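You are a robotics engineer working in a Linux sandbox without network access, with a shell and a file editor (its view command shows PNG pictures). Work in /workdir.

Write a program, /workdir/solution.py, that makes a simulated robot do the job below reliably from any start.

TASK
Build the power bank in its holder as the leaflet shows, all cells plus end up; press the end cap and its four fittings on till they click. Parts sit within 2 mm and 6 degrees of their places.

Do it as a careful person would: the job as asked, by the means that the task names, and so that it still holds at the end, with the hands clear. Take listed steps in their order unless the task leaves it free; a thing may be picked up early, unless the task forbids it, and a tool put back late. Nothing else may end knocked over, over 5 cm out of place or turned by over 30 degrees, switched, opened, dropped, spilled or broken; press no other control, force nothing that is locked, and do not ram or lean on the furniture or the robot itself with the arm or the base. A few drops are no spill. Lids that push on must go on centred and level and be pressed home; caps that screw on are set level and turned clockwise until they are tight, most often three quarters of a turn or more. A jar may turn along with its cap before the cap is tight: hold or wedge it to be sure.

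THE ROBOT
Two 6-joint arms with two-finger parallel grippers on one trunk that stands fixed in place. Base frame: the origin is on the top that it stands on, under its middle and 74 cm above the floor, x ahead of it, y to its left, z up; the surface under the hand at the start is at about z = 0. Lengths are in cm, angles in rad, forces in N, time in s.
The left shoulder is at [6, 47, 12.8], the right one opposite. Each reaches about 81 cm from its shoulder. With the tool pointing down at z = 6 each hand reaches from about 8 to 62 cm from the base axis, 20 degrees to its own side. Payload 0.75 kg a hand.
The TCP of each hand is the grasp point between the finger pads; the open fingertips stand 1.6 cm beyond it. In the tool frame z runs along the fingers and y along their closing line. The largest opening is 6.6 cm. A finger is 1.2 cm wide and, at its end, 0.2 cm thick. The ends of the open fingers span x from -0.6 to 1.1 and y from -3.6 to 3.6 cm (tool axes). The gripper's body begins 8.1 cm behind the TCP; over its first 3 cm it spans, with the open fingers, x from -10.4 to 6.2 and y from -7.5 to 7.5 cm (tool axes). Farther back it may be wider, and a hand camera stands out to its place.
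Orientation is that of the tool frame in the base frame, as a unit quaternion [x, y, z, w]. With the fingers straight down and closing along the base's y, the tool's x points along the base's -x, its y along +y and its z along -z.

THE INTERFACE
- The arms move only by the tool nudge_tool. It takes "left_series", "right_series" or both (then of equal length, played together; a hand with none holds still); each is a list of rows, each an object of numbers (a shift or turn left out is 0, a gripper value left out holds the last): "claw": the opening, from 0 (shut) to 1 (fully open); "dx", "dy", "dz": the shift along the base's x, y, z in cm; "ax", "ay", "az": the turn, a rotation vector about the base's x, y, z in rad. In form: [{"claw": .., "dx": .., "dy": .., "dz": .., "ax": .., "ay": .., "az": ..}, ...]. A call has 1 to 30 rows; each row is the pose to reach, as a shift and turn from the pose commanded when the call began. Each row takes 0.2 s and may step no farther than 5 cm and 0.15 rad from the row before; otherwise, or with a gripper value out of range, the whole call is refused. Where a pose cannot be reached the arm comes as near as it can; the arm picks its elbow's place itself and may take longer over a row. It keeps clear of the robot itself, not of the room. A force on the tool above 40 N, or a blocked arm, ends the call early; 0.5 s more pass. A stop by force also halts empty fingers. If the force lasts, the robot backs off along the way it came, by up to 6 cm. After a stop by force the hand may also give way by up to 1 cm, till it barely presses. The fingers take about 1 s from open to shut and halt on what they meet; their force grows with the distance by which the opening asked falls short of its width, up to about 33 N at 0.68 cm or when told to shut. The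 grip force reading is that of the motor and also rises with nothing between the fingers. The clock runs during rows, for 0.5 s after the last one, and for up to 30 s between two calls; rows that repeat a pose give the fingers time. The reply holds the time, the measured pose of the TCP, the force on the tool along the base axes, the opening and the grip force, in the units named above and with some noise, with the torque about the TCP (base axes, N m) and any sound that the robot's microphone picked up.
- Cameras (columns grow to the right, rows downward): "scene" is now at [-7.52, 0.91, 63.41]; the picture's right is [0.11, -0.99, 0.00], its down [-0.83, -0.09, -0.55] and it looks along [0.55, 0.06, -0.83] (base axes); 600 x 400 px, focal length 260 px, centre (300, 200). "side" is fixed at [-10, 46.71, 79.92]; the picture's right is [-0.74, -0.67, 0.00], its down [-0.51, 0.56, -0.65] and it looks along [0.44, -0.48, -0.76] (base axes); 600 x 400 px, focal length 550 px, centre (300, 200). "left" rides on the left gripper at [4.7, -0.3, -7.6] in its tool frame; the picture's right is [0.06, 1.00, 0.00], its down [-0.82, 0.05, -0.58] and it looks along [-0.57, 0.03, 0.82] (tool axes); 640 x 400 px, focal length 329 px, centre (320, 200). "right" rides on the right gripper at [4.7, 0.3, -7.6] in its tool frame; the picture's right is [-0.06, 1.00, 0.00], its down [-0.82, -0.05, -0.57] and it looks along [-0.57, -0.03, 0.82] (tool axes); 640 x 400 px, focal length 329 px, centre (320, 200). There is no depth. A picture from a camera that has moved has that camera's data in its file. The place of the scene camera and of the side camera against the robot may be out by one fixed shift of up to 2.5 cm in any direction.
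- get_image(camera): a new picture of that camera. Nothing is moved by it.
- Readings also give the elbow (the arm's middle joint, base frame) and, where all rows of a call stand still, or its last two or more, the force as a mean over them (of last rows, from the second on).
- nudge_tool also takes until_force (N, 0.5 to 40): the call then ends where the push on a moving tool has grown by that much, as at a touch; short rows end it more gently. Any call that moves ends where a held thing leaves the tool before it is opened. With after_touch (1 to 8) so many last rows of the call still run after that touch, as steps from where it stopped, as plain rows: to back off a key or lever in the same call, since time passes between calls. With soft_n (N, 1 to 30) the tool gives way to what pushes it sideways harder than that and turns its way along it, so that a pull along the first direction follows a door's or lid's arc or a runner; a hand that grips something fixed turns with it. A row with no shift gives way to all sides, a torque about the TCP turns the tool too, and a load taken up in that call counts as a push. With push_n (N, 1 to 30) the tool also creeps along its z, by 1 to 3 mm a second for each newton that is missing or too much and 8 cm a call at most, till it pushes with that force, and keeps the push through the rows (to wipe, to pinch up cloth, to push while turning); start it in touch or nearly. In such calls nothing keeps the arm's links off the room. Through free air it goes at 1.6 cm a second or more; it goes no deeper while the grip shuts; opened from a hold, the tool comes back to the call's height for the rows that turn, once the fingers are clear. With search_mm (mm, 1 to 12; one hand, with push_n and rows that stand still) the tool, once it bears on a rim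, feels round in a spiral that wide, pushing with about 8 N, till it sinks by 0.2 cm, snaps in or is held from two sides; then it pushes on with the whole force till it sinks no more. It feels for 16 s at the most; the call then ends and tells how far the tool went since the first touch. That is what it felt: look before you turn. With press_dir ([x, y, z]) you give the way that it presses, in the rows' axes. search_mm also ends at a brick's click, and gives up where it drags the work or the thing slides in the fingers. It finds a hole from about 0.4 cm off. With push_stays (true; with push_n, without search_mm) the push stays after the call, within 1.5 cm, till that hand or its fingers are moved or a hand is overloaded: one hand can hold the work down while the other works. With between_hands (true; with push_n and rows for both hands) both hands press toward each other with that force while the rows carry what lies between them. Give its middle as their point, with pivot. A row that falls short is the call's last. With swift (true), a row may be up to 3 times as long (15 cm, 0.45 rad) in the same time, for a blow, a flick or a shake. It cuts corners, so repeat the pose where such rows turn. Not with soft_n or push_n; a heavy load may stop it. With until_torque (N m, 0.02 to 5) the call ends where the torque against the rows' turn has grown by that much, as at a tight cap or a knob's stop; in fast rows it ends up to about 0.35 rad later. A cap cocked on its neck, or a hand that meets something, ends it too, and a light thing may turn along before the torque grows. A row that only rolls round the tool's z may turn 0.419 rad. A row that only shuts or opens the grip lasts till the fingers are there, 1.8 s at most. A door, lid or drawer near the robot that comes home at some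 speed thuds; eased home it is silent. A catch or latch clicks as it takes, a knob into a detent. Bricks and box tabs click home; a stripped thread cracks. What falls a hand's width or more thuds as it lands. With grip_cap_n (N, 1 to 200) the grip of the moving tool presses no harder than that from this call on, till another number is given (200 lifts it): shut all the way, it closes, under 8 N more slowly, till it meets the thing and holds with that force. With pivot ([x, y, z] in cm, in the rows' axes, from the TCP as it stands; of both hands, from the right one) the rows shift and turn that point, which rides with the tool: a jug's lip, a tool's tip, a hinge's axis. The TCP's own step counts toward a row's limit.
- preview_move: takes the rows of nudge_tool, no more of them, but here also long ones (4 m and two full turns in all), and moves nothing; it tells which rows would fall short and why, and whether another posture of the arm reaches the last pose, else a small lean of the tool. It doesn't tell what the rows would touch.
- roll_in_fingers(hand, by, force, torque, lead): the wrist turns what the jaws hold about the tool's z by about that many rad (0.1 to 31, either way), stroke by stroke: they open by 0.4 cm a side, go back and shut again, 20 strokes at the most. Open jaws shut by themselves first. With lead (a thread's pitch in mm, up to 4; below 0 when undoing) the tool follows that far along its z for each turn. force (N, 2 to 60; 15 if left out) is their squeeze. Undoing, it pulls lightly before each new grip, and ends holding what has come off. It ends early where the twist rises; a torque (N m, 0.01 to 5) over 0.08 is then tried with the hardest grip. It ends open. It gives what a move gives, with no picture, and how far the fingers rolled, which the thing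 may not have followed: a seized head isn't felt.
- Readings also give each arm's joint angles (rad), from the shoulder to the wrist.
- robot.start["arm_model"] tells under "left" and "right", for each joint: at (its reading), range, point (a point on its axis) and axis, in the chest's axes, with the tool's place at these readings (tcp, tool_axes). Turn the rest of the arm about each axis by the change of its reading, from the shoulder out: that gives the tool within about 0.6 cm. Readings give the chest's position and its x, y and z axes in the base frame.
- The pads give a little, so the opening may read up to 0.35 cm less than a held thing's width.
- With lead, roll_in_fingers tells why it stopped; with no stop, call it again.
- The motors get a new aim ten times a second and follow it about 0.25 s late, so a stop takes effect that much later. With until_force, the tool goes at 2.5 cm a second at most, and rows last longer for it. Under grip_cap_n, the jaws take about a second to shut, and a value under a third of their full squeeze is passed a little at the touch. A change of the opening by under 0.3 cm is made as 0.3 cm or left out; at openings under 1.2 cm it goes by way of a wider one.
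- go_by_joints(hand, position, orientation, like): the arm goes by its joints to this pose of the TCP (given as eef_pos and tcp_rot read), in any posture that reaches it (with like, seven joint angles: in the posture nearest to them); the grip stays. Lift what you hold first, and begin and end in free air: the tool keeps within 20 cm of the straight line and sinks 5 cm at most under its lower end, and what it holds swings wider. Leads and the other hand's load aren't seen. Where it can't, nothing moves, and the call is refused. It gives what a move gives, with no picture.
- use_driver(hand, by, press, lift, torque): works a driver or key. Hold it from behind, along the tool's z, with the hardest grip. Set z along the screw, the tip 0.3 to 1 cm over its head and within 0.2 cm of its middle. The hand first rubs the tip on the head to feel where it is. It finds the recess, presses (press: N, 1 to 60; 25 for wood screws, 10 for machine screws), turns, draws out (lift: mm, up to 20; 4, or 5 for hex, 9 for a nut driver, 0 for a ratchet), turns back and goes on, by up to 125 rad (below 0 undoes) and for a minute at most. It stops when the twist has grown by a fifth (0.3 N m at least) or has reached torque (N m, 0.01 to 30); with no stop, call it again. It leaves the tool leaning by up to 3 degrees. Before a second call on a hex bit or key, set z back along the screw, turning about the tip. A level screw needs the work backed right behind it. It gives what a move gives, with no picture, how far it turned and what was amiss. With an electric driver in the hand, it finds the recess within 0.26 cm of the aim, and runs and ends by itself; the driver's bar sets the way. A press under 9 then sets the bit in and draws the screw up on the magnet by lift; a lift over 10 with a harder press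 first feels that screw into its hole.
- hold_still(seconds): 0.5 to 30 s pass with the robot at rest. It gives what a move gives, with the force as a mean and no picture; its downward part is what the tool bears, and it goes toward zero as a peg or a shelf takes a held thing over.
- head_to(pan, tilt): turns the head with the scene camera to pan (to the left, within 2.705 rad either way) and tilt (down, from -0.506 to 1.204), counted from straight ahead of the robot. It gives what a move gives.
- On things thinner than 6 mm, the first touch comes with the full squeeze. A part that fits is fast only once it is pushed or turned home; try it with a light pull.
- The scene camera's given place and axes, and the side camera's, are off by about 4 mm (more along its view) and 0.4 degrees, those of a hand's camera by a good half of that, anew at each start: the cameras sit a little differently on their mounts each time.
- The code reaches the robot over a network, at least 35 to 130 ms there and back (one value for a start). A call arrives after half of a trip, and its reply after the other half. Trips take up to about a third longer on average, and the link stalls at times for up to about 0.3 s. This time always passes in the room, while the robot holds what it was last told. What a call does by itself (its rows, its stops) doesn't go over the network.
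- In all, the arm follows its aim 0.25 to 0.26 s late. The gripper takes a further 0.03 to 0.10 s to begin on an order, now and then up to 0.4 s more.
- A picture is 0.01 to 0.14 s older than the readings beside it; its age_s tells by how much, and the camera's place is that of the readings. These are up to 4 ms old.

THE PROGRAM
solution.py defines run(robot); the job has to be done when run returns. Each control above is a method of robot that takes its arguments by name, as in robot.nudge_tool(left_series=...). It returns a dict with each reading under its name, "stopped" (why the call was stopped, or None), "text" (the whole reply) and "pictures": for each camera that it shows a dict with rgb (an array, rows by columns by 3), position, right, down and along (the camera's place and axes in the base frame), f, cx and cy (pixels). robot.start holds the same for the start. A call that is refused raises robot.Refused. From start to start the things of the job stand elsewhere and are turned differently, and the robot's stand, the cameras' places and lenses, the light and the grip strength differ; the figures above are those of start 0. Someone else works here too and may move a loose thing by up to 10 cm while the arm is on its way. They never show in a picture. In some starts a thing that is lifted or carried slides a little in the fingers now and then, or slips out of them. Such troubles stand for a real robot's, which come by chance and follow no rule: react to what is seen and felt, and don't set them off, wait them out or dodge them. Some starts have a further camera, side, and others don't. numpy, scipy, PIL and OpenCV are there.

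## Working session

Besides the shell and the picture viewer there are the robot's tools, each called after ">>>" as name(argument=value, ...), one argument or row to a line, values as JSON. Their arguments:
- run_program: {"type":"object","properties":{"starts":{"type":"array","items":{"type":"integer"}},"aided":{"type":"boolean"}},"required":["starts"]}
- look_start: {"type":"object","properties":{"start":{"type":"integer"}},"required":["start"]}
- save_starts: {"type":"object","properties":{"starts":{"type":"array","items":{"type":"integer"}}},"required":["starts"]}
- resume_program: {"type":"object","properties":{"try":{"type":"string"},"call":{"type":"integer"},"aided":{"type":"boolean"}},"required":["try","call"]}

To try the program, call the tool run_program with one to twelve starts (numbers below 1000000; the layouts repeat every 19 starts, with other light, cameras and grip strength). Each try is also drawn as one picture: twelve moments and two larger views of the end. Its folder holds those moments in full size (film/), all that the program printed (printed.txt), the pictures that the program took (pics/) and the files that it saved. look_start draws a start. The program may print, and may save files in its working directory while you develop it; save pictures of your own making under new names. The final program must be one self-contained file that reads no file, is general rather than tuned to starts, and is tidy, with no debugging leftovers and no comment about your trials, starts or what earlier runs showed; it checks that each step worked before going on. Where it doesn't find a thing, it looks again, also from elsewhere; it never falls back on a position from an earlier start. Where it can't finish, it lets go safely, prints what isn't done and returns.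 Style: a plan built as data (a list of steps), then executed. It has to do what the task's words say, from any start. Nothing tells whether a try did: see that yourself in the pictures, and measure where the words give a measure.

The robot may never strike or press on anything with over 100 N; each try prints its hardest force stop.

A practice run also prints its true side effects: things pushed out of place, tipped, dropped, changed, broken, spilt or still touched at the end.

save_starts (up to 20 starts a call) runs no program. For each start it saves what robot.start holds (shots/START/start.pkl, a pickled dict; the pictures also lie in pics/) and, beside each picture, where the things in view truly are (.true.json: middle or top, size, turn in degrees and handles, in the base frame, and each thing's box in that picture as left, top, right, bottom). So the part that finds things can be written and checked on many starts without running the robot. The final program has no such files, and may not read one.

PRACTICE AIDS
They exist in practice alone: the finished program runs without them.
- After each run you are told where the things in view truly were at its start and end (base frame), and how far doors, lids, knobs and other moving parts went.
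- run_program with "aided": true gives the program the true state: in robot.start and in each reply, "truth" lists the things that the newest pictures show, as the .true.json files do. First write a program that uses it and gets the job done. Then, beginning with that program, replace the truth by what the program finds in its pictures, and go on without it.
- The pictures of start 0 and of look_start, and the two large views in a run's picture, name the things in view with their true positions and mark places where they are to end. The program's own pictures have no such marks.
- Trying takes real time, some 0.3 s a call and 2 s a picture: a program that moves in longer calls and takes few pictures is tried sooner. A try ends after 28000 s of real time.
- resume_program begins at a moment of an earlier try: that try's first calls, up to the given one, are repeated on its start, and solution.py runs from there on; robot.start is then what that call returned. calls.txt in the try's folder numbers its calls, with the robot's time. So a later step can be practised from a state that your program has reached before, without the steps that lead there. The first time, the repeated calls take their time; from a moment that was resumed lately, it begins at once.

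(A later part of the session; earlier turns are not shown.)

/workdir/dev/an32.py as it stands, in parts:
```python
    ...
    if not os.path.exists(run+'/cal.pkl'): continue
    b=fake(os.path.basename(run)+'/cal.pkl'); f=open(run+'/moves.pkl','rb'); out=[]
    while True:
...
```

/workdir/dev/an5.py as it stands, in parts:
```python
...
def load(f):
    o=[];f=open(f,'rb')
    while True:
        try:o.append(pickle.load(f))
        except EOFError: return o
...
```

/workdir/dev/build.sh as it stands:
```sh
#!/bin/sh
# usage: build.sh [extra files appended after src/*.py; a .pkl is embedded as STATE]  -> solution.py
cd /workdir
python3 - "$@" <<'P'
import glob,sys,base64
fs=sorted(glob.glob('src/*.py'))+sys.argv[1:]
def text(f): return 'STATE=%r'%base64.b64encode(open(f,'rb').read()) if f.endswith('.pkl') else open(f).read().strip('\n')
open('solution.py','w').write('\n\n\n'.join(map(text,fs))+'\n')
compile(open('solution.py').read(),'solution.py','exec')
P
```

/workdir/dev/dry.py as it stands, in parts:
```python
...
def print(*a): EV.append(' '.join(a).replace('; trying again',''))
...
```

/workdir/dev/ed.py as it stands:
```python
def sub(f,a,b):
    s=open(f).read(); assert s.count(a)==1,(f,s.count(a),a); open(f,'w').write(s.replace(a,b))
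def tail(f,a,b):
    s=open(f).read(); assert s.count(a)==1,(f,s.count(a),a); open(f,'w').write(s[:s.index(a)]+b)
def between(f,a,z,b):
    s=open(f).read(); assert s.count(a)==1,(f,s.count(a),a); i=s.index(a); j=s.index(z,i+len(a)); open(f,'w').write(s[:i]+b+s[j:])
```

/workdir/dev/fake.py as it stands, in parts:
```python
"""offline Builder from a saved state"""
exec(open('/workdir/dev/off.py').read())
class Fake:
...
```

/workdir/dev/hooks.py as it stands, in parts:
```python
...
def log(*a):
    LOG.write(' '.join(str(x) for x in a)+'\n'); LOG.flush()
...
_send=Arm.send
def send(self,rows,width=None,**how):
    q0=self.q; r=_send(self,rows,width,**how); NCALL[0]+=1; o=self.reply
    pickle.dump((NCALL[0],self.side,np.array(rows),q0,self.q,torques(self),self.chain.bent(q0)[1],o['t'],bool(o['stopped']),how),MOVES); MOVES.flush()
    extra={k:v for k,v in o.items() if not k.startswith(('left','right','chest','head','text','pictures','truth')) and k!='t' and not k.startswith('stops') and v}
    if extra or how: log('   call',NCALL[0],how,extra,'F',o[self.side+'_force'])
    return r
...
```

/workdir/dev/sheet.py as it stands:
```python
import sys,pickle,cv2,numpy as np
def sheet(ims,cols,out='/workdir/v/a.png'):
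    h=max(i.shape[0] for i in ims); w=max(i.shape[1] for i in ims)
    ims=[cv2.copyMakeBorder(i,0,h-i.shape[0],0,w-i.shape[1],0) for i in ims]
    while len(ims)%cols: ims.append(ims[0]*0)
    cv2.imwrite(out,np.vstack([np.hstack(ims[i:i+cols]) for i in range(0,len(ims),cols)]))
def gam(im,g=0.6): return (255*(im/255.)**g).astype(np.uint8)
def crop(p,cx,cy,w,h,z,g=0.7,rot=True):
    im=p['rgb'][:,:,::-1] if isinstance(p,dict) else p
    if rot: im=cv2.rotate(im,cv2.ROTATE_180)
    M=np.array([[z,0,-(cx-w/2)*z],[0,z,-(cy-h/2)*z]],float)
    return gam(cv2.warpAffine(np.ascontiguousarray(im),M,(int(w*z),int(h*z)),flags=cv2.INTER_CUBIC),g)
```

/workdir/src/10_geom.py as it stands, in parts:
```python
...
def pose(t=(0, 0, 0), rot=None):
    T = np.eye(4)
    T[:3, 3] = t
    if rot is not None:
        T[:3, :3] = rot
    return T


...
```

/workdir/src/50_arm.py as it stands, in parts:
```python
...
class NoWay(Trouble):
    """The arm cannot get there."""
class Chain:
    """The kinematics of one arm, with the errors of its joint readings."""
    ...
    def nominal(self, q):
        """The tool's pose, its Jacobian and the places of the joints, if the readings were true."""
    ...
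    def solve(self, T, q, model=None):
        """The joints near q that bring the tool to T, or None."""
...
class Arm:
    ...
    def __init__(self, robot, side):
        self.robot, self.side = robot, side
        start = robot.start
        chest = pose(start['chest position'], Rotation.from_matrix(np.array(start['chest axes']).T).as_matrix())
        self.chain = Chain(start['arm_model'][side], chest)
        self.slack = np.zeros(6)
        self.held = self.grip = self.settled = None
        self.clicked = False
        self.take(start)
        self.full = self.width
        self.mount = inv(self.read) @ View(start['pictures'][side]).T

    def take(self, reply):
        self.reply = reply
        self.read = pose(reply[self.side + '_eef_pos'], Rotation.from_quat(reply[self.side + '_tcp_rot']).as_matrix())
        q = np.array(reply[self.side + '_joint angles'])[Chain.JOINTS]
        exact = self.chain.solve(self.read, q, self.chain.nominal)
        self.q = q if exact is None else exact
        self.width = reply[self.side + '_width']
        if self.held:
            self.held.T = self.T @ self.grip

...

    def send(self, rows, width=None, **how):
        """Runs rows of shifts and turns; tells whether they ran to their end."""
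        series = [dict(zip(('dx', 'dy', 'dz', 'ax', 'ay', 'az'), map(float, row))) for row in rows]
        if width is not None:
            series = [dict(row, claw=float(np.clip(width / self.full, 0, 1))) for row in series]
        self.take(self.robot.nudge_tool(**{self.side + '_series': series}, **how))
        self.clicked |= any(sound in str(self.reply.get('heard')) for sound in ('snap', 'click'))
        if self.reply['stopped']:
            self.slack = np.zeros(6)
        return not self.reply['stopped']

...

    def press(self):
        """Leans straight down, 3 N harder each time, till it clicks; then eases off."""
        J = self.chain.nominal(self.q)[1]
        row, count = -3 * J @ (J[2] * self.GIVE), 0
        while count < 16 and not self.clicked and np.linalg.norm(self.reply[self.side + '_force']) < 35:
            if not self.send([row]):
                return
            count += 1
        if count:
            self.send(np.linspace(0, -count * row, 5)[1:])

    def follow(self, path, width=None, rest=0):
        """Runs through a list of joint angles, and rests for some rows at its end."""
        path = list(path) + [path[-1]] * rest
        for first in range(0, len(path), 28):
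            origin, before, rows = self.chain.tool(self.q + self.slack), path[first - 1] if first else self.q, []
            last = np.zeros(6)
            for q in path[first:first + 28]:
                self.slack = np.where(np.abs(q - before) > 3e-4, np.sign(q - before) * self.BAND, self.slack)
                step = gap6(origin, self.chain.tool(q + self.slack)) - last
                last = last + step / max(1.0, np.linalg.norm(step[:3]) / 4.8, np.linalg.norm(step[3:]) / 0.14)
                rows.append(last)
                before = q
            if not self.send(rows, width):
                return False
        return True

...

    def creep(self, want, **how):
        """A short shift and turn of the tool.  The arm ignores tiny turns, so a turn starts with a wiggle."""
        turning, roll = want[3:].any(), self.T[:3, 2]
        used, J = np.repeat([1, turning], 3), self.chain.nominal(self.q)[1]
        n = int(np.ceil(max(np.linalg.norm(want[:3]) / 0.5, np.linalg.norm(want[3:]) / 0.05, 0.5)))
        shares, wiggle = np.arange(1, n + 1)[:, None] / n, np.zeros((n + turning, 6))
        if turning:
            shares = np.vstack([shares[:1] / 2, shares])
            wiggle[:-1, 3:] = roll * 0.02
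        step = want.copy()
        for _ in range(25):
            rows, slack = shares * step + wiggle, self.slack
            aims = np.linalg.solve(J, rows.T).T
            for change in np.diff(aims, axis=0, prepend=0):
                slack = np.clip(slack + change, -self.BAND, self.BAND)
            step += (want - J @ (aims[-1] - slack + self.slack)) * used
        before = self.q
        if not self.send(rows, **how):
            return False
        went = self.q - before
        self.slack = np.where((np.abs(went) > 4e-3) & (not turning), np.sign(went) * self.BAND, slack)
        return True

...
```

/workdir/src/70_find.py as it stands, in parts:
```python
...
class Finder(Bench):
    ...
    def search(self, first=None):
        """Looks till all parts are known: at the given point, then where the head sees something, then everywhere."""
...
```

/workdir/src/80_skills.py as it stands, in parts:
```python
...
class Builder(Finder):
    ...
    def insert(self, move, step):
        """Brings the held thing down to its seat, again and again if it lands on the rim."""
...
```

```bash
cd /workdir && grep -oh "'heard': '[^']*'" runs/*/log.txt | sort | uniq -c; python3 - <<'E'
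import glob,re,pickle,numpy as np
exec(open('/workdir/dev/off.py').read())
out=[]
for f in sorted(glob.glob('runs/028*/log.txt')):
    L=open(f).read().split('\n'); ms={}
    with open(f.replace('log.txt','moves.pkl'),'rb') as h:
        try:
            while 1: m=pickle.load(h); ms[m[0]]=m
        except EOFError: pass
    st=pickle.load(open(glob.glob(f.replace('log.txt','cal.pkl'))[0],'rb'))['model']['arm_model']
    ch={s:Chain(st[s],pose((0,0,12.8))) for s in ('left','right')}
    for l in L:
        if l.startswith('STEP'): k=l.split()[2]
        m=re.search(r"call (\d+) .*'heard': 'snap'",l)
        if m:
            n=int(m[1]); row=[]
            for j in range(n,n+7):
                if j not in ms: break
                x=ms[j]; J=ch[x[1]].nominal(x[4])[1]; F=np.linalg.solve(J.T,x[5])[:3]*100
                row.append('%+.2f:%.0f/%+.1f'%(x[2][-1][2],F[2],10*(ch[x[1]].nominal(x[4])[0][2,3]-ch[x[1]].nominal(ms[n][4])[0][2,3])))
                if not x[2].any(): break
            out.append((k,f[14:16],x[1][0],' '.join(row)))
for o in sorted(out): print(*o)
E
```

```text
      1 'heard': 'pop'
    114 'heard': 'snap'
end 76 r -0.55:21/+0.0 +1.10:11/+0.1 +0.49:3/+0.2 +0.00:2/+0.3
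end 79 r -0.48:20/+0.0 +0.48:5/+0.1 +0.33:2/+0.2 +0.00:3/+0.1
end 81 r -0.51:16/+0.0 +0.51:11/+0.0 +0.37:2/+0.1 +0.00:1/-0.2
end 85 r -0.56:19/+0.0 +1.12:1/+0.1 +0.47:-4/+0.2 +0.00:1/+0.1
end 87 r -0.55:24/+0.0 +1.65:6/+0.1 +0.33:0/+0.2 +0.00:-1/-1.3
end 88 r -0.55:17/+0.0 +1.64:5/+0.1 +0.44:-2/+0.2 +0.00:4/+0.0
end 89 r -0.55:13/+0.0 +2.76:-5/+0.1 +0.48:-11/+1.0 +0.00:-4/+1.4
end 90 r -0.56:18/+0.0 +2.24:-3/+0.2 +0.39:-9/+1.5 +0.00:-3/+2.4
end 91 r -0.57:10/+0.0 +0.57:4/+0.0 +0.45:-3/+0.1 +0.00:-2/+0.1
end 92 r -0.55:19/+0.0 +0.55:10/+0.0 +0.35:2/+0.0 +0.00:1/+0.1
end 93 r -0.21:17/+0.0 -0.20:20/-0.0 +0.49:11/-0.0 +0.00:6/-3.3
end 94 r -0.27:13/+0.0 -0.36:17/-0.2 -0.36:20/-0.4 +0.48:7/-0.4 +0.00:6/-3.0
port 76 l -0.54:22/+0.0 +2.68:-3/+0.5 +0.40:-11/+1.3 +0.00:-5/+2.3
port 79 l -0.54:18/+0.0 +1.07:10/+0.2 +0.44:-2/+0.2 +0.00:3/+0.2
port 79 r -0.54:17/+0.0 +2.69:-9/+0.7 +0.45:-11/+3.7 +0.00:4/+2.5
port 81 r -0.56:18/+0.0 +3.38:-1/+0.5 +0.38:-7/+1.2 +0.00:-6/+3.2
port 81 r -0.57:16/+0.0 +1.14:9/+0.1 +0.54:-1/+0.3 +0.00:-2/+0.2
port 85 r -0.59:19/+0.0 +1.18:-1/+0.2 +0.38:-4/-0.1 +0.00:-0/-0.3
port 85 r -0.65:8/+0.0 +1.95:9/+0.0 +0.52:-7/+0.3 +0.00:-4/+0.8
port 87 r -0.59:20/+0.0 +2.35:0/+0.1 +0.40:-5/+1.1 +0.00:-2/+1.4
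port 87 r -0.64:20/+0.0 +1.28:12/+0.1 +0.48:-4/+0.2 +0.00:-2/-0.2
port 88 l -0.56:11/+0.0 +2.78:-6/+0.3 +0.46:-12/+3.3 +0.00:-6/+7.3
port 88 r -0.63:14/+0.0 +3.17:-5/+0.3 +0.34:-9/+1.7 +0.00:-6/+2.8
port 89 r -0.58:12/+0.0 +2.33:-5/+0.1 +0.51:-11/+3.0 +0.00:-5/+3.5
port 89 r -0.64:19/+0.0 +2.57:-6/+0.5 +0.40:-10/+2.8 +0.00:-4/+3.3
port 90 r -0.59:20/+0.0 +2.94:-6/+1.6 +0.40:-11/+2.1 +0.00:-4/+5.1
port 90 r -0.65:17/+0.0 +3.25:-6/+0.2 +0.40:-10/+2.2 +0.00:-2/+2.6
port 91 l -0.52:18/+0.0 +0.52:16/+0.1 +0.46:3/+0.2 +0.00:0/+0.4
port 91 r -0.60:14/+0.0 +3.62:-6/+0.4 +0.39:-10/+1.7 +0.00:-6/+2.1
port 92 r -0.58:10/+0.0 +2.32:-7/+0.5 +0.38:-11/+3.6 +0.00:-3/+3.7
port 92 r -0.64:14/+0.0 +2.54:0/-0.1 +0.33:-9/+1.0 +0.00:-3/+1.0
port 93 r -0.50:15/+0.0 +1.50:-4/+0.3 +0.39:-4/+0.3 +0.00:-4/+0.7
port 93 r -0.54:21/+0.0 +3.22:-9/+2.3 +0.36:-10/+4.7 +0.00:-1/+5.0
port 94 l -0.58:18/+0.0 +1.15:9/-0.1 +0.40:-1/-0.1 +0.00:-3/-0.0
port 94 r -0.63:17/+0.0 +1.26:1/+0.3 +0.40:-5/+0.8 +0.00:-0/+0.8
red 76 r -0.20:13/+0.0 -0.20:16/-0.1 -0.20:16/-0.9 -0.20:19/-1.2 -0.22:19/-1.2 +0.49:9/-1.2 +0.00:-4/-0.8
red 79 r -0.20:13/+0.0 -0.20:15/-0.7 -0.20:17/-0.7 -0.20:19/-0.8 +0.52:7/-0.7 +0.00:-2/-0.4
red 81 r -0.20:9/+0.0 -0.20:14/-0.1 -0.20:18/-0.2 +0.46:9/-0.1 +4.47:-9/+22.6 +4.68:-8/+71.4
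red 85 r -0.17:11/+0.0 -0.26:16/-0.0 -0.20:18/+0.0 +0.40:7/-0.0 +0.00:-3/+0.3
red 87 r -0.24:10/+0.0 -0.27:13/-0.0 -0.25:13/-0.0 +0.45:3/-0.0 +0.00:-0/+0.2
red 88 r -0.20:15/+0.0 -0.20:17/+0.0 -0.20:18/-0.1 +0.49:7/+0.0 +0.00:3/-1.8
red 89 r -0.26:8/+0.0 -0.20:14/-0.5 -0.20:15/-0.5 +0.35:6/-0.4 +0.00:4/-0.7
red 90 r -0.27:9/+0.0 -0.27:14/-0.2 -0.23:15/-0.1 +0.49:3/-0.1 +0.00:-2/-0.3
red 91 r -0.25:4/+0.0 -0.28:9/-0.1 -0.29:10/-0.1 +0.47:-0/-0.1 +0.00:-1/+0.1
red 92 r -0.20:10/+0.0 -0.20:17/-0.1 -0.20:18/-0.2 +0.46:10/-0.2 +0.00:-3/+0.0
red 93 r -0.20:8/+0.0 -0.20:13/-0.3 -0.20:17/-0.5 +0.36:8/-0.4 +0.00:5/-0.4
red 94 r -0.28:9/+0.0 -0.30:11/-0.1 -0.28:13/-0.1 +0.50:-1/-0.0 +0.00:4/-0.0
yellow 76 r -0.47:18/+0.0 +1.88:2/+0.2 +0.37:-4/+0.6 +0.00:-4/+0.7
yellow 79 r -0.41:14/+0.0 +0.41:11/-0.1 +0.43:1/+0.0 +0.00:-1/+0.2
yellow 81 r -0.42:15/+0.0 +0.42:12/+0.1 +0.45:5/+0.2 +0.00:2/-0.4
yellow 85 r -0.48:19/+0.0 +0.48:12/+0.1 +0.48:4/+0.2 +0.00:-4/+0.1
yellow 87 r -0.47:19/+0.0 +0.94:1/+0.1 +0.32:-1/+0.0 +0.00:-2/-0.9
yellow 88 r -0.46:12/+0.0 +0.46:10/-0.1 +0.49:-2/-0.2 +0.00:1/-1.2
yellow 89 r -0.47:21/+0.0 +0.47:10/+0.1 +0.43:1/+0.1 +0.00:-1/-1.6
yellow 90 r -0.47:19/+0.0 +0.95:8/-0.0 +0.39:-4/+0.3 +0.00:1/-0.8
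yellow 91 r -0.48:13/+0.0 +0.48:8/+0.1 +0.37:4/+0.1 +0.00:0/-1.6
yellow 92 r -0.47:16/+0.0 +0.93:14/+0.0 +0.38:5/+0.1 +0.00:-4/+0.5
yellow 93 r -0.40:21/+0.0 +0.40:16/+0.1 +0.48:5/+0.2 +0.00:3/+0.2
yellow 94 r -0.47:18/+0.0 +1.86:-2/+0.1 +0.45:-9/+1.1 +0.00:-2/+1.1
```

```bash
cd /workdir && python3 - <<'E'
import glob,re,pickle,numpy as np
exec(open('/workdir/dev/off.py').read())
out={}
for f in sorted(glob.glob('runs/02[78]*/log.txt')):
    L=open(f).read().split('\n'); ms={}
    with open(f.replace('log.txt','moves.pkl'),'rb') as h:
        try:
            while 1: m=pickle.load(h); ms[m[0]]=m
        except EOFError: pass
    st=pickle.load(open(glob.glob(f.replace('log.txt','cal.pkl'))[0],'rb'))['model']['arm_model']
    ch={s:Chain(st[s],pose((0,0,12.8))) for s in ('left','right')}
    for l in L:
        if l.startswith('STEP'): k=l.split()[2]
        m=re.search(r"call (\d+) .*'heard': 'snap'",l)
        if m:
            x=ms[int(m[1])-1]; J=ch[x[1]].nominal(x[4])[1]; F=np.linalg.solve(J.T,x[5])[:3]*100
            out.setdefault(k,[]).append((round(F[2]),round(np.linalg.norm(F))))
for k,v in out.items(): print(k,sorted(v))
E
cat > /tmp/e3.py <<'E'
import sys; sys.path.insert(0,'/workdir/dev')
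from ed import *
f='src/50_arm.py'
between(f,"    def press(self):","    def follow(",'''    def press(self):
        """Leans straight down, 3 N harder each time, till it clicks; then eases off, but not so far as to pull."""
        J = self.chain.nominal(self.q)[1]
        lean, count = -3 * J[2] * self.GIVE, 0
        while count < 16 and not self.clicked and self.force[2] < 29 and np.linalg.norm(self.force) < 35:
            if not self.send([J @ lean]):
                return
            count += 1
        back = count / 2 if self.clicked else count
        if count and self.send(np.linspace(0, -back * J @ lean, 5)[1:]):
            self.slack = self.slack + (count - back) * lean

''')
sub(f,"""        self.width = reply[self.side + '_width']
""","""        self.width, self.force = reply[self.side + '_width'], reply[self.side + '_force']
""")
sub(f,"""        self.take(self.robot.nudge_tool(**{self.side + '_series': series}, **how))
        self.clicked |= any(sound in str(self.reply.get('heard')) for sound in ('snap', 'click'))
""","""        try:
            self.take(self.robot.nudge_tool(**{self.side + '_series': series}))
        except self.robot.Refused as refusal:
            raise NoWay('the %s arm refuses: %s' % (self.side, refusal)) from None
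        heard = str(self.reply.get('heard'))
        self.clicked = (self.clicked or 'snap' in heard or 'click' in heard) and 'pop' not in heard
""")
sub(f,"def send(self, rows, width=None, **how):","def send(self, rows, width=None):")
sub(f,"def creep(self, want, **how):","def creep(self, want):")
sub(f,"if not self.send(rows, **how):","if not self.send(rows):")
sub('dev/hooks.py',"r=_send(self,rows,width,**how)","r=_send(self,rows,width)")
E
python3 /tmp/e3.py; grep -n "how)" src/*.py; cat dev/fake.py | head -40
```

```text
end [(9, 11), (12, 14), (13, 21), (14, 14), (15, 15), (15, 16), (15, 16), (15, 20), (16, 16), (16, 19), (16, 19), (16, 20), (17, 18), (17, 19), (17, 20), (18, 18), (18, 20), (18, 25)]
red [(3, 15), (4, 9), (4, 14), (5, 5), (5, 10), (7, 7), (7, 7), (7, 8), (7, 9), (7, 9), (7, 13), (7, 14), (8, 9), (8, 10), (8, 21), (8, 24), (10, 14), (14, 16)]
yellow [(12, 14), (15, 17), (15, 18), (15, 18), (16, 19), (16, 20), (16, 26), (17, 18), (17, 20), (17, 20), (17, 21), (18, 19), (18, 20), (18, 21), (18, 22), (19, 20), (19, 20), (19, 21)]
port [(9, 9), (11, 11), (11, 12), (11, 13), (11, 16), (12, 12), (12, 13), (12, 14), (13, 15), (13, 16), (13, 18), (13, 20), (14, 15), (14, 18), (14, 19), (14, 20), (15, 17), (15, 17), (15, 17), (15, 18), (15, 22), (15, 25), (16, 17), (16, 18), (16, 20), (16, 22), (16, 23), (17, 23), (17, 23), (17, 23), (17, 23), (17, 28), (18, 28), (19, 25), (20, 29)]
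"""offline Builder from a saved state"""
exec(open('/workdir/dev/off.py').read())
class Fake:
    def __init__(s): s.start=pickle.load(open('/workdir/shots/0/start.pkl','rb'))
def fake(path):
    s=pickle.load(open(glob.glob('/workdir/runs/'+path)[0],'rb')); r=Fake()
    b=Builder(r,Counter(x.kind for x in PLAN)); r.start.update(s['model']); K=kinds()
    for a in b.arms: a.chain=Chain(r.start['arm_model'][a.side],shift(z=12.8))
    for name,size,T,built in [x for x in s['things'] if x[0] in K]:
        t=Thing(K[name],T); t.built=built; b.things.append(t)
    for a,(e,m,sl,f,h,g) in zip(b.arms,s['arms']):
        a.chain.errors,a.mount=e,m; a.q=a.chain.posture(b.home(a))
    return b
```

```bash
cd /workdir && sed -i 's/self.force\[2\] < 29/self.force[2] < 27/' src/50_arm.py && python3 - <<'E'
import json,glob
d=json.load(open('/workdir/shots/0/pics/000_scene.true.json'))
L=d if isinstance(d,list) else d.get('things',d)
for t in L: print({k:v for k,v in t.items() if k not in ('box',)})
for s in range(19):
    seen={}
    for f in glob.glob('/workdir/shots/%d/pics/*.true.json'%s):
        d=json.load(open(f)); L=d if isinstance(d,list) else d.get('things',d)
        for t in L:
            if any(k in t['name'] for k in ('sleeve','spacer','cover','shell')): seen[t['name'][-12:]+str(t.get('middle',t.get('position')))]=[v for k,v in t.items() if 'turn' in k or 'yaw' in k]
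    print(s,seen)
E
```

```text
{'name': 'purple cell', 'centre': [17.3, 20.2, 0.9], 'size': [1.8, 1.8, 6.5], 'yaw': 93.0, 'tilt': 90, 'foot_top_z': [-0.1, 2.0]}
{'name': 'purple cell', 'centre': [6.2, 8.7, 3.3], 'size': [1.8, 1.8, 6.5], 'yaw': -2.0, 'tilt': 0, 'foot_top_z': [0.0, 6.5]}
{'name': 'purple cell', 'centre': [22.1, 12.0, 3.6], 'size': [1.8, 1.8, 6.5], 'yaw': 53.0, 'tilt': 0, 'foot_top_z': [0.3, 6.8]}
{'name': 'purple cell', 'centre': [53.1, 27.0, 0.9], 'size': [1.8, 1.8, 6.5], 'yaw': -90.0, 'tilt': 90, 'foot_top_z': [-0.4, 2.2]}
{'name': 'purple cell', 'centre': [32.0, 16.0, 3.9], 'size': [1.8, 1.8, 6.5], 'yaw': -90.0, 'tilt': 0, 'foot_top_z': [0.6, 7.1]}
{'name': 'purple cell', 'centre': [32.0, 11.8, 3.9], 'size': [1.8, 1.8, 6.5], 'yaw': -90.0, 'tilt': 0, 'foot_top_z': [0.6, 7.1]}
{'name': 'orange cell spacer', 'centre': [33.1, 31.6, 1.0], 'size': [12.6, 2.4, 1.4], 'yaw': -105.0, 'tilt': 0, 'foot_top_z': [0.3, 1.7]}
{'name': 'contact strip', 'centre': [45.8, 23.5, 1.1], 'size': [11.2, 1.1, 0.3], 'yaw': -92.0, 'tilt': 0, 'foot_top_z': [1.0, 1.3]}
{'name': 'green charge board', 'centre': [39.8, 7.5, 1.4], 'size': [11.8, 2.0, 0.8], 'yaw': -88.0, 'tilt': 0, 'foot_top_z': [1.0, 1.8]}
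{'name': 'charge gauge', 'centre': [45.8, 7.5, 1.3], 'size': [2.0, 1.2, 0.6], 'yaw': -90.0, 'tilt': 0, 'foot_top_z': [1.0, 1.6]}
{'name': 'blue aluminium sleeve', 'centre': [42.8, -7.0, 3.8], 'size': [13.1, 2.9, 7.1], 'yaw': -66.0, 'tilt': 0, 'foot_top_z': [0.3, 7.4]}
{'name': 'white end cap', 'centre': [37.8, -21.5, 1.5], 'size': [13.1, 2.9, 1.0], 'yaw': -90.0, 'tilt': 0, 'foot_top_z': [1.0, 2.0]}
{'name': 'rubber port cover', 'centre': [20.4, 4.5, 0.9], 'size': [1.7, 1.0, 1.1], 'yaw': -1.0, 'tilt': 90, 'foot_top_z': [0.0, 1.7]}
{'name': 'rubber port cover', 'centre': [17.5, -0.7, 0.6], 'size': [1.7, 1.0, 1.1], 'yaw': -4.0, 'tilt': 0, 'foot_top_z': [0.0, 1.1]}
{'name': 'red power button', 'centre': [27.9, -20.4, 0.9], 'size': [1.2, 1.2, 1.2], 'yaw': -126.0, 'tilt': 0, 'foot_top_z': [0.3, 1.5]}
{'name': 'yellow torch lens', 'centre': [23.5, -3.5, 0.9], 'size': [1.2, 1.2, 1.2], 'yaw': -32.0, 'tilt': 0, 'foot_top_z': [0.3, 1.5]}
0 {' cell spacerNone': [-105.0], 'inium sleeveNone': [-66.0], 'r port coverNone': [-4.0]}
1 {' cell spacerNone': [-36.0], 'inium sleeveNone': [-115.0], 'r port coverNone': [107.0]}
2 {' cell spacerNone': [8.0], 'inium sleeveNone': [-89.0], 'r port coverNone': [-81.0]}
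3 {' cell spacerNone': [-88.0], 'inium sleeveNone': [78.0], 'r port coverNone': [31.0]}
4 {' cell spacerNone': [-4.0], 'inium sleeveNone': [88.0], 'r port coverNone': [138.0]}
5 {' cell spacerNone': [91.0], 'inium sleeveNone': [-92.0], 'r port coverNone': [-102.0]}
6 {' cell spacerNone': [60.0], 'inium sleeveNone': [-92.0], 'r port coverNone': [2.0]}
7 {' cell spacerNone': [102.0], 'inium sleeveNone': [-92.0], 'r port coverNone': [-138.0]}
8 {' cell spacerNone': [39.0], 'inium sleeveNone': [101.0]}
9 {' cell spacerNone': [177.0], 'inium sleeveNone': [-92.0], 'r port coverNone': [85.0]}
10 {' cell spacerNone': [-2.0], 'inium sleeveNone': [-69.0], 'r port coverNone': [167.0]}
11 {' cell spacerNone': [97.0], 'inium sleeveNone': [58.0], 'r port coverNone': [-119.0]}
12 {' cell spacerNone': [-88.0], 'inium sleeveNone': [116.0], 'r port coverNone': [-74.0]}
13 {' cell spacerNone': [44.0], 'inium sleeveNone': [-94.0], 'r port coverNone': [104.0]}
14 {' cell spacerNone': [154.0], 'inium sleeveNone': [-92.0], 'r port coverNone': [-110.0]}
15 {' cell spacerNone': [167.0], 'inium sleeveNone': [-108.0], 'r port coverNone': [-120.0]}
16 {' cell spacerNone': [179.0], 'inium sleeveNone': [-92.0], 'r port coverNone': [133.0]}
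17 {' cell spacerNone': [83.0], 'inium sleeveNone': [-92.0], 'r port coverNone': [137.0]}
18 {' cell spacerNone': [81.0], 'inium sleeveNone': [90.0], 'r port coverNone': [-94.0]}
```

```bash
cd /workdir && dev/build.sh && wc solution.py && awk 'length>120{print FILENAME":"FNR": "length}' src/*.py | wc -l && awk 'length>120{print FILENAME":"FNR":"$0}' src/*.py; python3 - <<'E'
import ast,re,collections
src=open('/workdir/solution.py').read(); t=ast.parse(src)
names=collections.Counter(re.findall(r'[A-Za-z_]\w*',src))
for n in ast.walk(t):
    if isinstance(n,(ast.FunctionDef,ast.ClassDef)) and names[n.name]<2: print('unused def',n.name)
    if isinstance(n,(ast.Import,ast.ImportFrom)):
        for a in n.names:
            if names[(a.asname or a.name)]<2: print('unused import',a.name)
    if isinstance(n,ast.Name) and isinstance(n.ctx,ast.Store) and names[n.id]<2: print('unused var',n.id,n.lineno)
used=set(x.id for x in ast.walk(t) if isinstance(x,ast.Name) and isinstance(x.ctx,ast.Load))|set(x.attr for x in ast.walk(t) if isinstance(x,ast.Attribute))
for n in t.body:
    if isinstance(n,(ast.FunctionDef,ast.ClassDef)) and n.name not in used: print('never loaded',n.name)
print([n.lineno for n in ast.walk(t) if isinstance(n,ast.Call) and getattr(n.func,'id','')=='level'])
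E
```

```text
 1925 12270 95672 solution.py
37
src/30_parts.py:60:LEAFLET = Kind('leaflet', (42, 1, 29.7), [Slab(rect(42, 0.05), 0, 29.7, 'white', edges='bv', rounded=True)], lies=((-27, 0),))
src/30_parts.py:62:    Slab(rect(12.4, 9.2), 0, 1.5, 'white', [disc(1.0, x, y) for x in (-4.2, 0, 4.2) for y in (-2.7, 2.7)], edges='tbv')])
src/30_parts.py:71:    Slab(disc(0.665), 0, 0.06, 'tin', edges='')], 'purple', ((0, 0), (90, 0)), turns=0, tip=4.7, leans=(10, 18, 26, 0, -8))
src/30_parts.py:93:    Slab(rect(13.16, 2.93, r=0.52), 0.155, 1.0, 'white', edges='tbv'), Slab(rect(12.6, 2.4), 0, 0.155, 'grey', edges=''),
src/40_fit.py:74:        shows = (reach[:2].min(0) > depth - slack) & (np.abs(reach[:2] - depth).min(0) < slack) & (reach.min(0) > depth - 1.5)
src/45_hand.py:33:            for a, b in ((uv[1], uv[1] + (uv[0] - uv[1]) * 0.4), (uv[1], uv[2]), (uv[2], uv[2] + (uv[3] - uv[2]) * 0.6)):
src/50_arm.py:81:        """Whether the posture is clear of the joints' ends and of awkward folds, with the elbow over the robot's stand."""
src/55_space.py:12:        balls.append(lattice(np.linspace(-0.11 - 1.8 * part, 0.94 + 0.9 * part, 3), (0.5 * part + 0.1, 2.6 * part + 0.2), [z],
src/55_space.py:19:                  lattice((3.5, 5.3), (-1, 1), [-8.2], 1.6), lattice((-9.6, -7, -4.5), (-1.5, 1.5), (-11.3, -13.5), 1.6),
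src/55_space.py:26:    """How far the arm in posture q, with the points `load` in its tool frame, stays from the table and the obstacles."""
src/55_space.py:67:                far = next(k for k in range(len(vias) - 1, 0, -1) if k == 1 or all(map(free, arm.arc(vias[0], vias[k]))))
src/60_bench.py:100:        agreement = pooled(refine(list(product(views, things)), frees, self.things, (8, 6, 4, 3, 2, 2) if slide else (4, 3, 2, 2)))
src/60_bench.py:125:        """Looks at the holder from several sides and fits the errors of the arm's readings and of its camera's mount."""
src/60_bench.py:138:            found = [weight @ log6(inv(seen) @ inv(place) @ chain.bent(q, errors)[0] @ camera) for q, seen, weight, _ in shots]
src/60_bench.py:142:                                             (-40, 10, 10, 6.6), (-85, -10, 10, 4), (0, 35, 10, 6.6), (-25, 20, 15, 2.5),
src/60_bench.py:145:            options = [raised(facing(tool_pose((0, 0, 0), ahead + heading * DEG * inward, (lean + more) * DEG), base.middle, aim), up)
src/60_bench.py:152:            du, dv = best_slide([Edges(view, thing, self.things) for thing in (holder, base)], (75, 40, 40, 14)[min(len(shots), 3)]) / view.f
src/70_find.py:4:HUES = dict(wood=(18, 46, 0.22, 0.17), teal=(172, 203, 0.4, 0.1), green=(110, 172, 0.4, 0.12), blue=(203, 240, 0.5, 0.06),
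src/70_find.py:5:            purple=(245, 300, 0.3, 0.12), red=(-20, 12, 0.5, 0.2), orange=(12, 36, 0.64, 0.2), yellow=(44, 70, 0.42, 0.25))
src/70_find.py:13:        masks = {name: ((hue - lo) % 360 < hi - lo) & (saturation > s) & (value > v) for name, (lo, hi, s, v) in HUES.items()}
src/70_find.py:49:    """The pose in which the kind's outline, resting like this near the point, covers the evidence best in that patch."""
src/70_find.py:103:                yield best_match(view, evidence, kind, rest, np.r_[middle[:2], 0.3], view.project(middle) + margin, yaws)[:2]
src/70_find.py:113:    if unit(view.pos - centre) @ outward < 0.4 or not view.inside(uv).all() or reach.min() < (centre - view.pos) @ view.T[:3, 2] - 1:
src/70_find.py:163:        for score, T, view in sorted(found, key=lambda guess: -guess[0])[:3 + (5 if kind.tumbles else 2) * len(kind.rests)]:
src/70_find.py:169:                thing = Thing(kind, pose(along_sight(view, middle, middle[2] + level - 0.3) - middle) @ T @ spin(EZ, flip))
src/70_find.py:199:        refine([(view, thing) for thing in fixtures], frees + [Free([view], pose(view.pos), spread((0, 0, 1.5), 0.1))], self.things)
src/70_find.py:229:        odd = cv2.GaussianBlur(np.linalg.norm(picture - ground, axis=2) / (np.linalg.norm(ground, axis=2) + 20), (0, 0), 1.0)
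src/70_find.py:263:            looks = [list(islice(self.viewpoints(arm, T, point, at, swings), 5)) for at in ((-12, -1.5, 11), (-2, 1.5, 12))]
src/80_skills.py:105:                hold = inv(thing.T) @ facing(tool_pose((0, 0, 0), np.arctan2(-across[0], across[1]), lean * DEG), point, PAD)
src/80_skills.py:108:                    tips = [apply(T @ hold, TIPS)[:, 2].min() - apply(T, kind.corners)[:, 2].min() for T in (thing.T, rest)]
src/80_skills.py:185:                error = arm.steer(raised(T, height), point, k == 0 or askew and k < len(heights) - 1, 1 if k < 2 else 0.7)
src/80_skills.py:253:            agreement = refine([(view, thing)], [slide, Free([view], pose(view.pos), unsure)], self.things, (6, 4, 3, 2))[0].agreement()
src/80_skills.py:262:            slides = motions(about, np.arange(-1.05, 1.1, 0.15), 0, np.arange(-0.3, 1.7, 0.15), 0, np.arange(-20, 21, 2) * DEG, 0)
src/80_skills.py:263:            fits = [fit(guess, (0.12, 0.02, 0.4), 5) for guess in best_few(Edges(view, thing, self.things), slides @ before, 2.5, 5)]
src/80_skills.py:295:            T = next((T for T in options if self.fits(arm, T, arm.width, load=apply(arm.grip, arm.held.outline())) > 0.8), None)
src/80_skills.py:313:            self.lower(arm, raised(T, step.depth), foot, (1.4, 1.0, 0.7, 0.45, 0.2), 0.06, 0.25, kind.size[0] / 2 * (kind.turns > 0))
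src/80_skills.py:319:            if arm.clicked or height < max(min(0.6 * step.depth, 2.5 * step.play), min(propped + 0.08, step.depth - 0.1)):
unused def run
unused def __len__
never loaded run
[]
```

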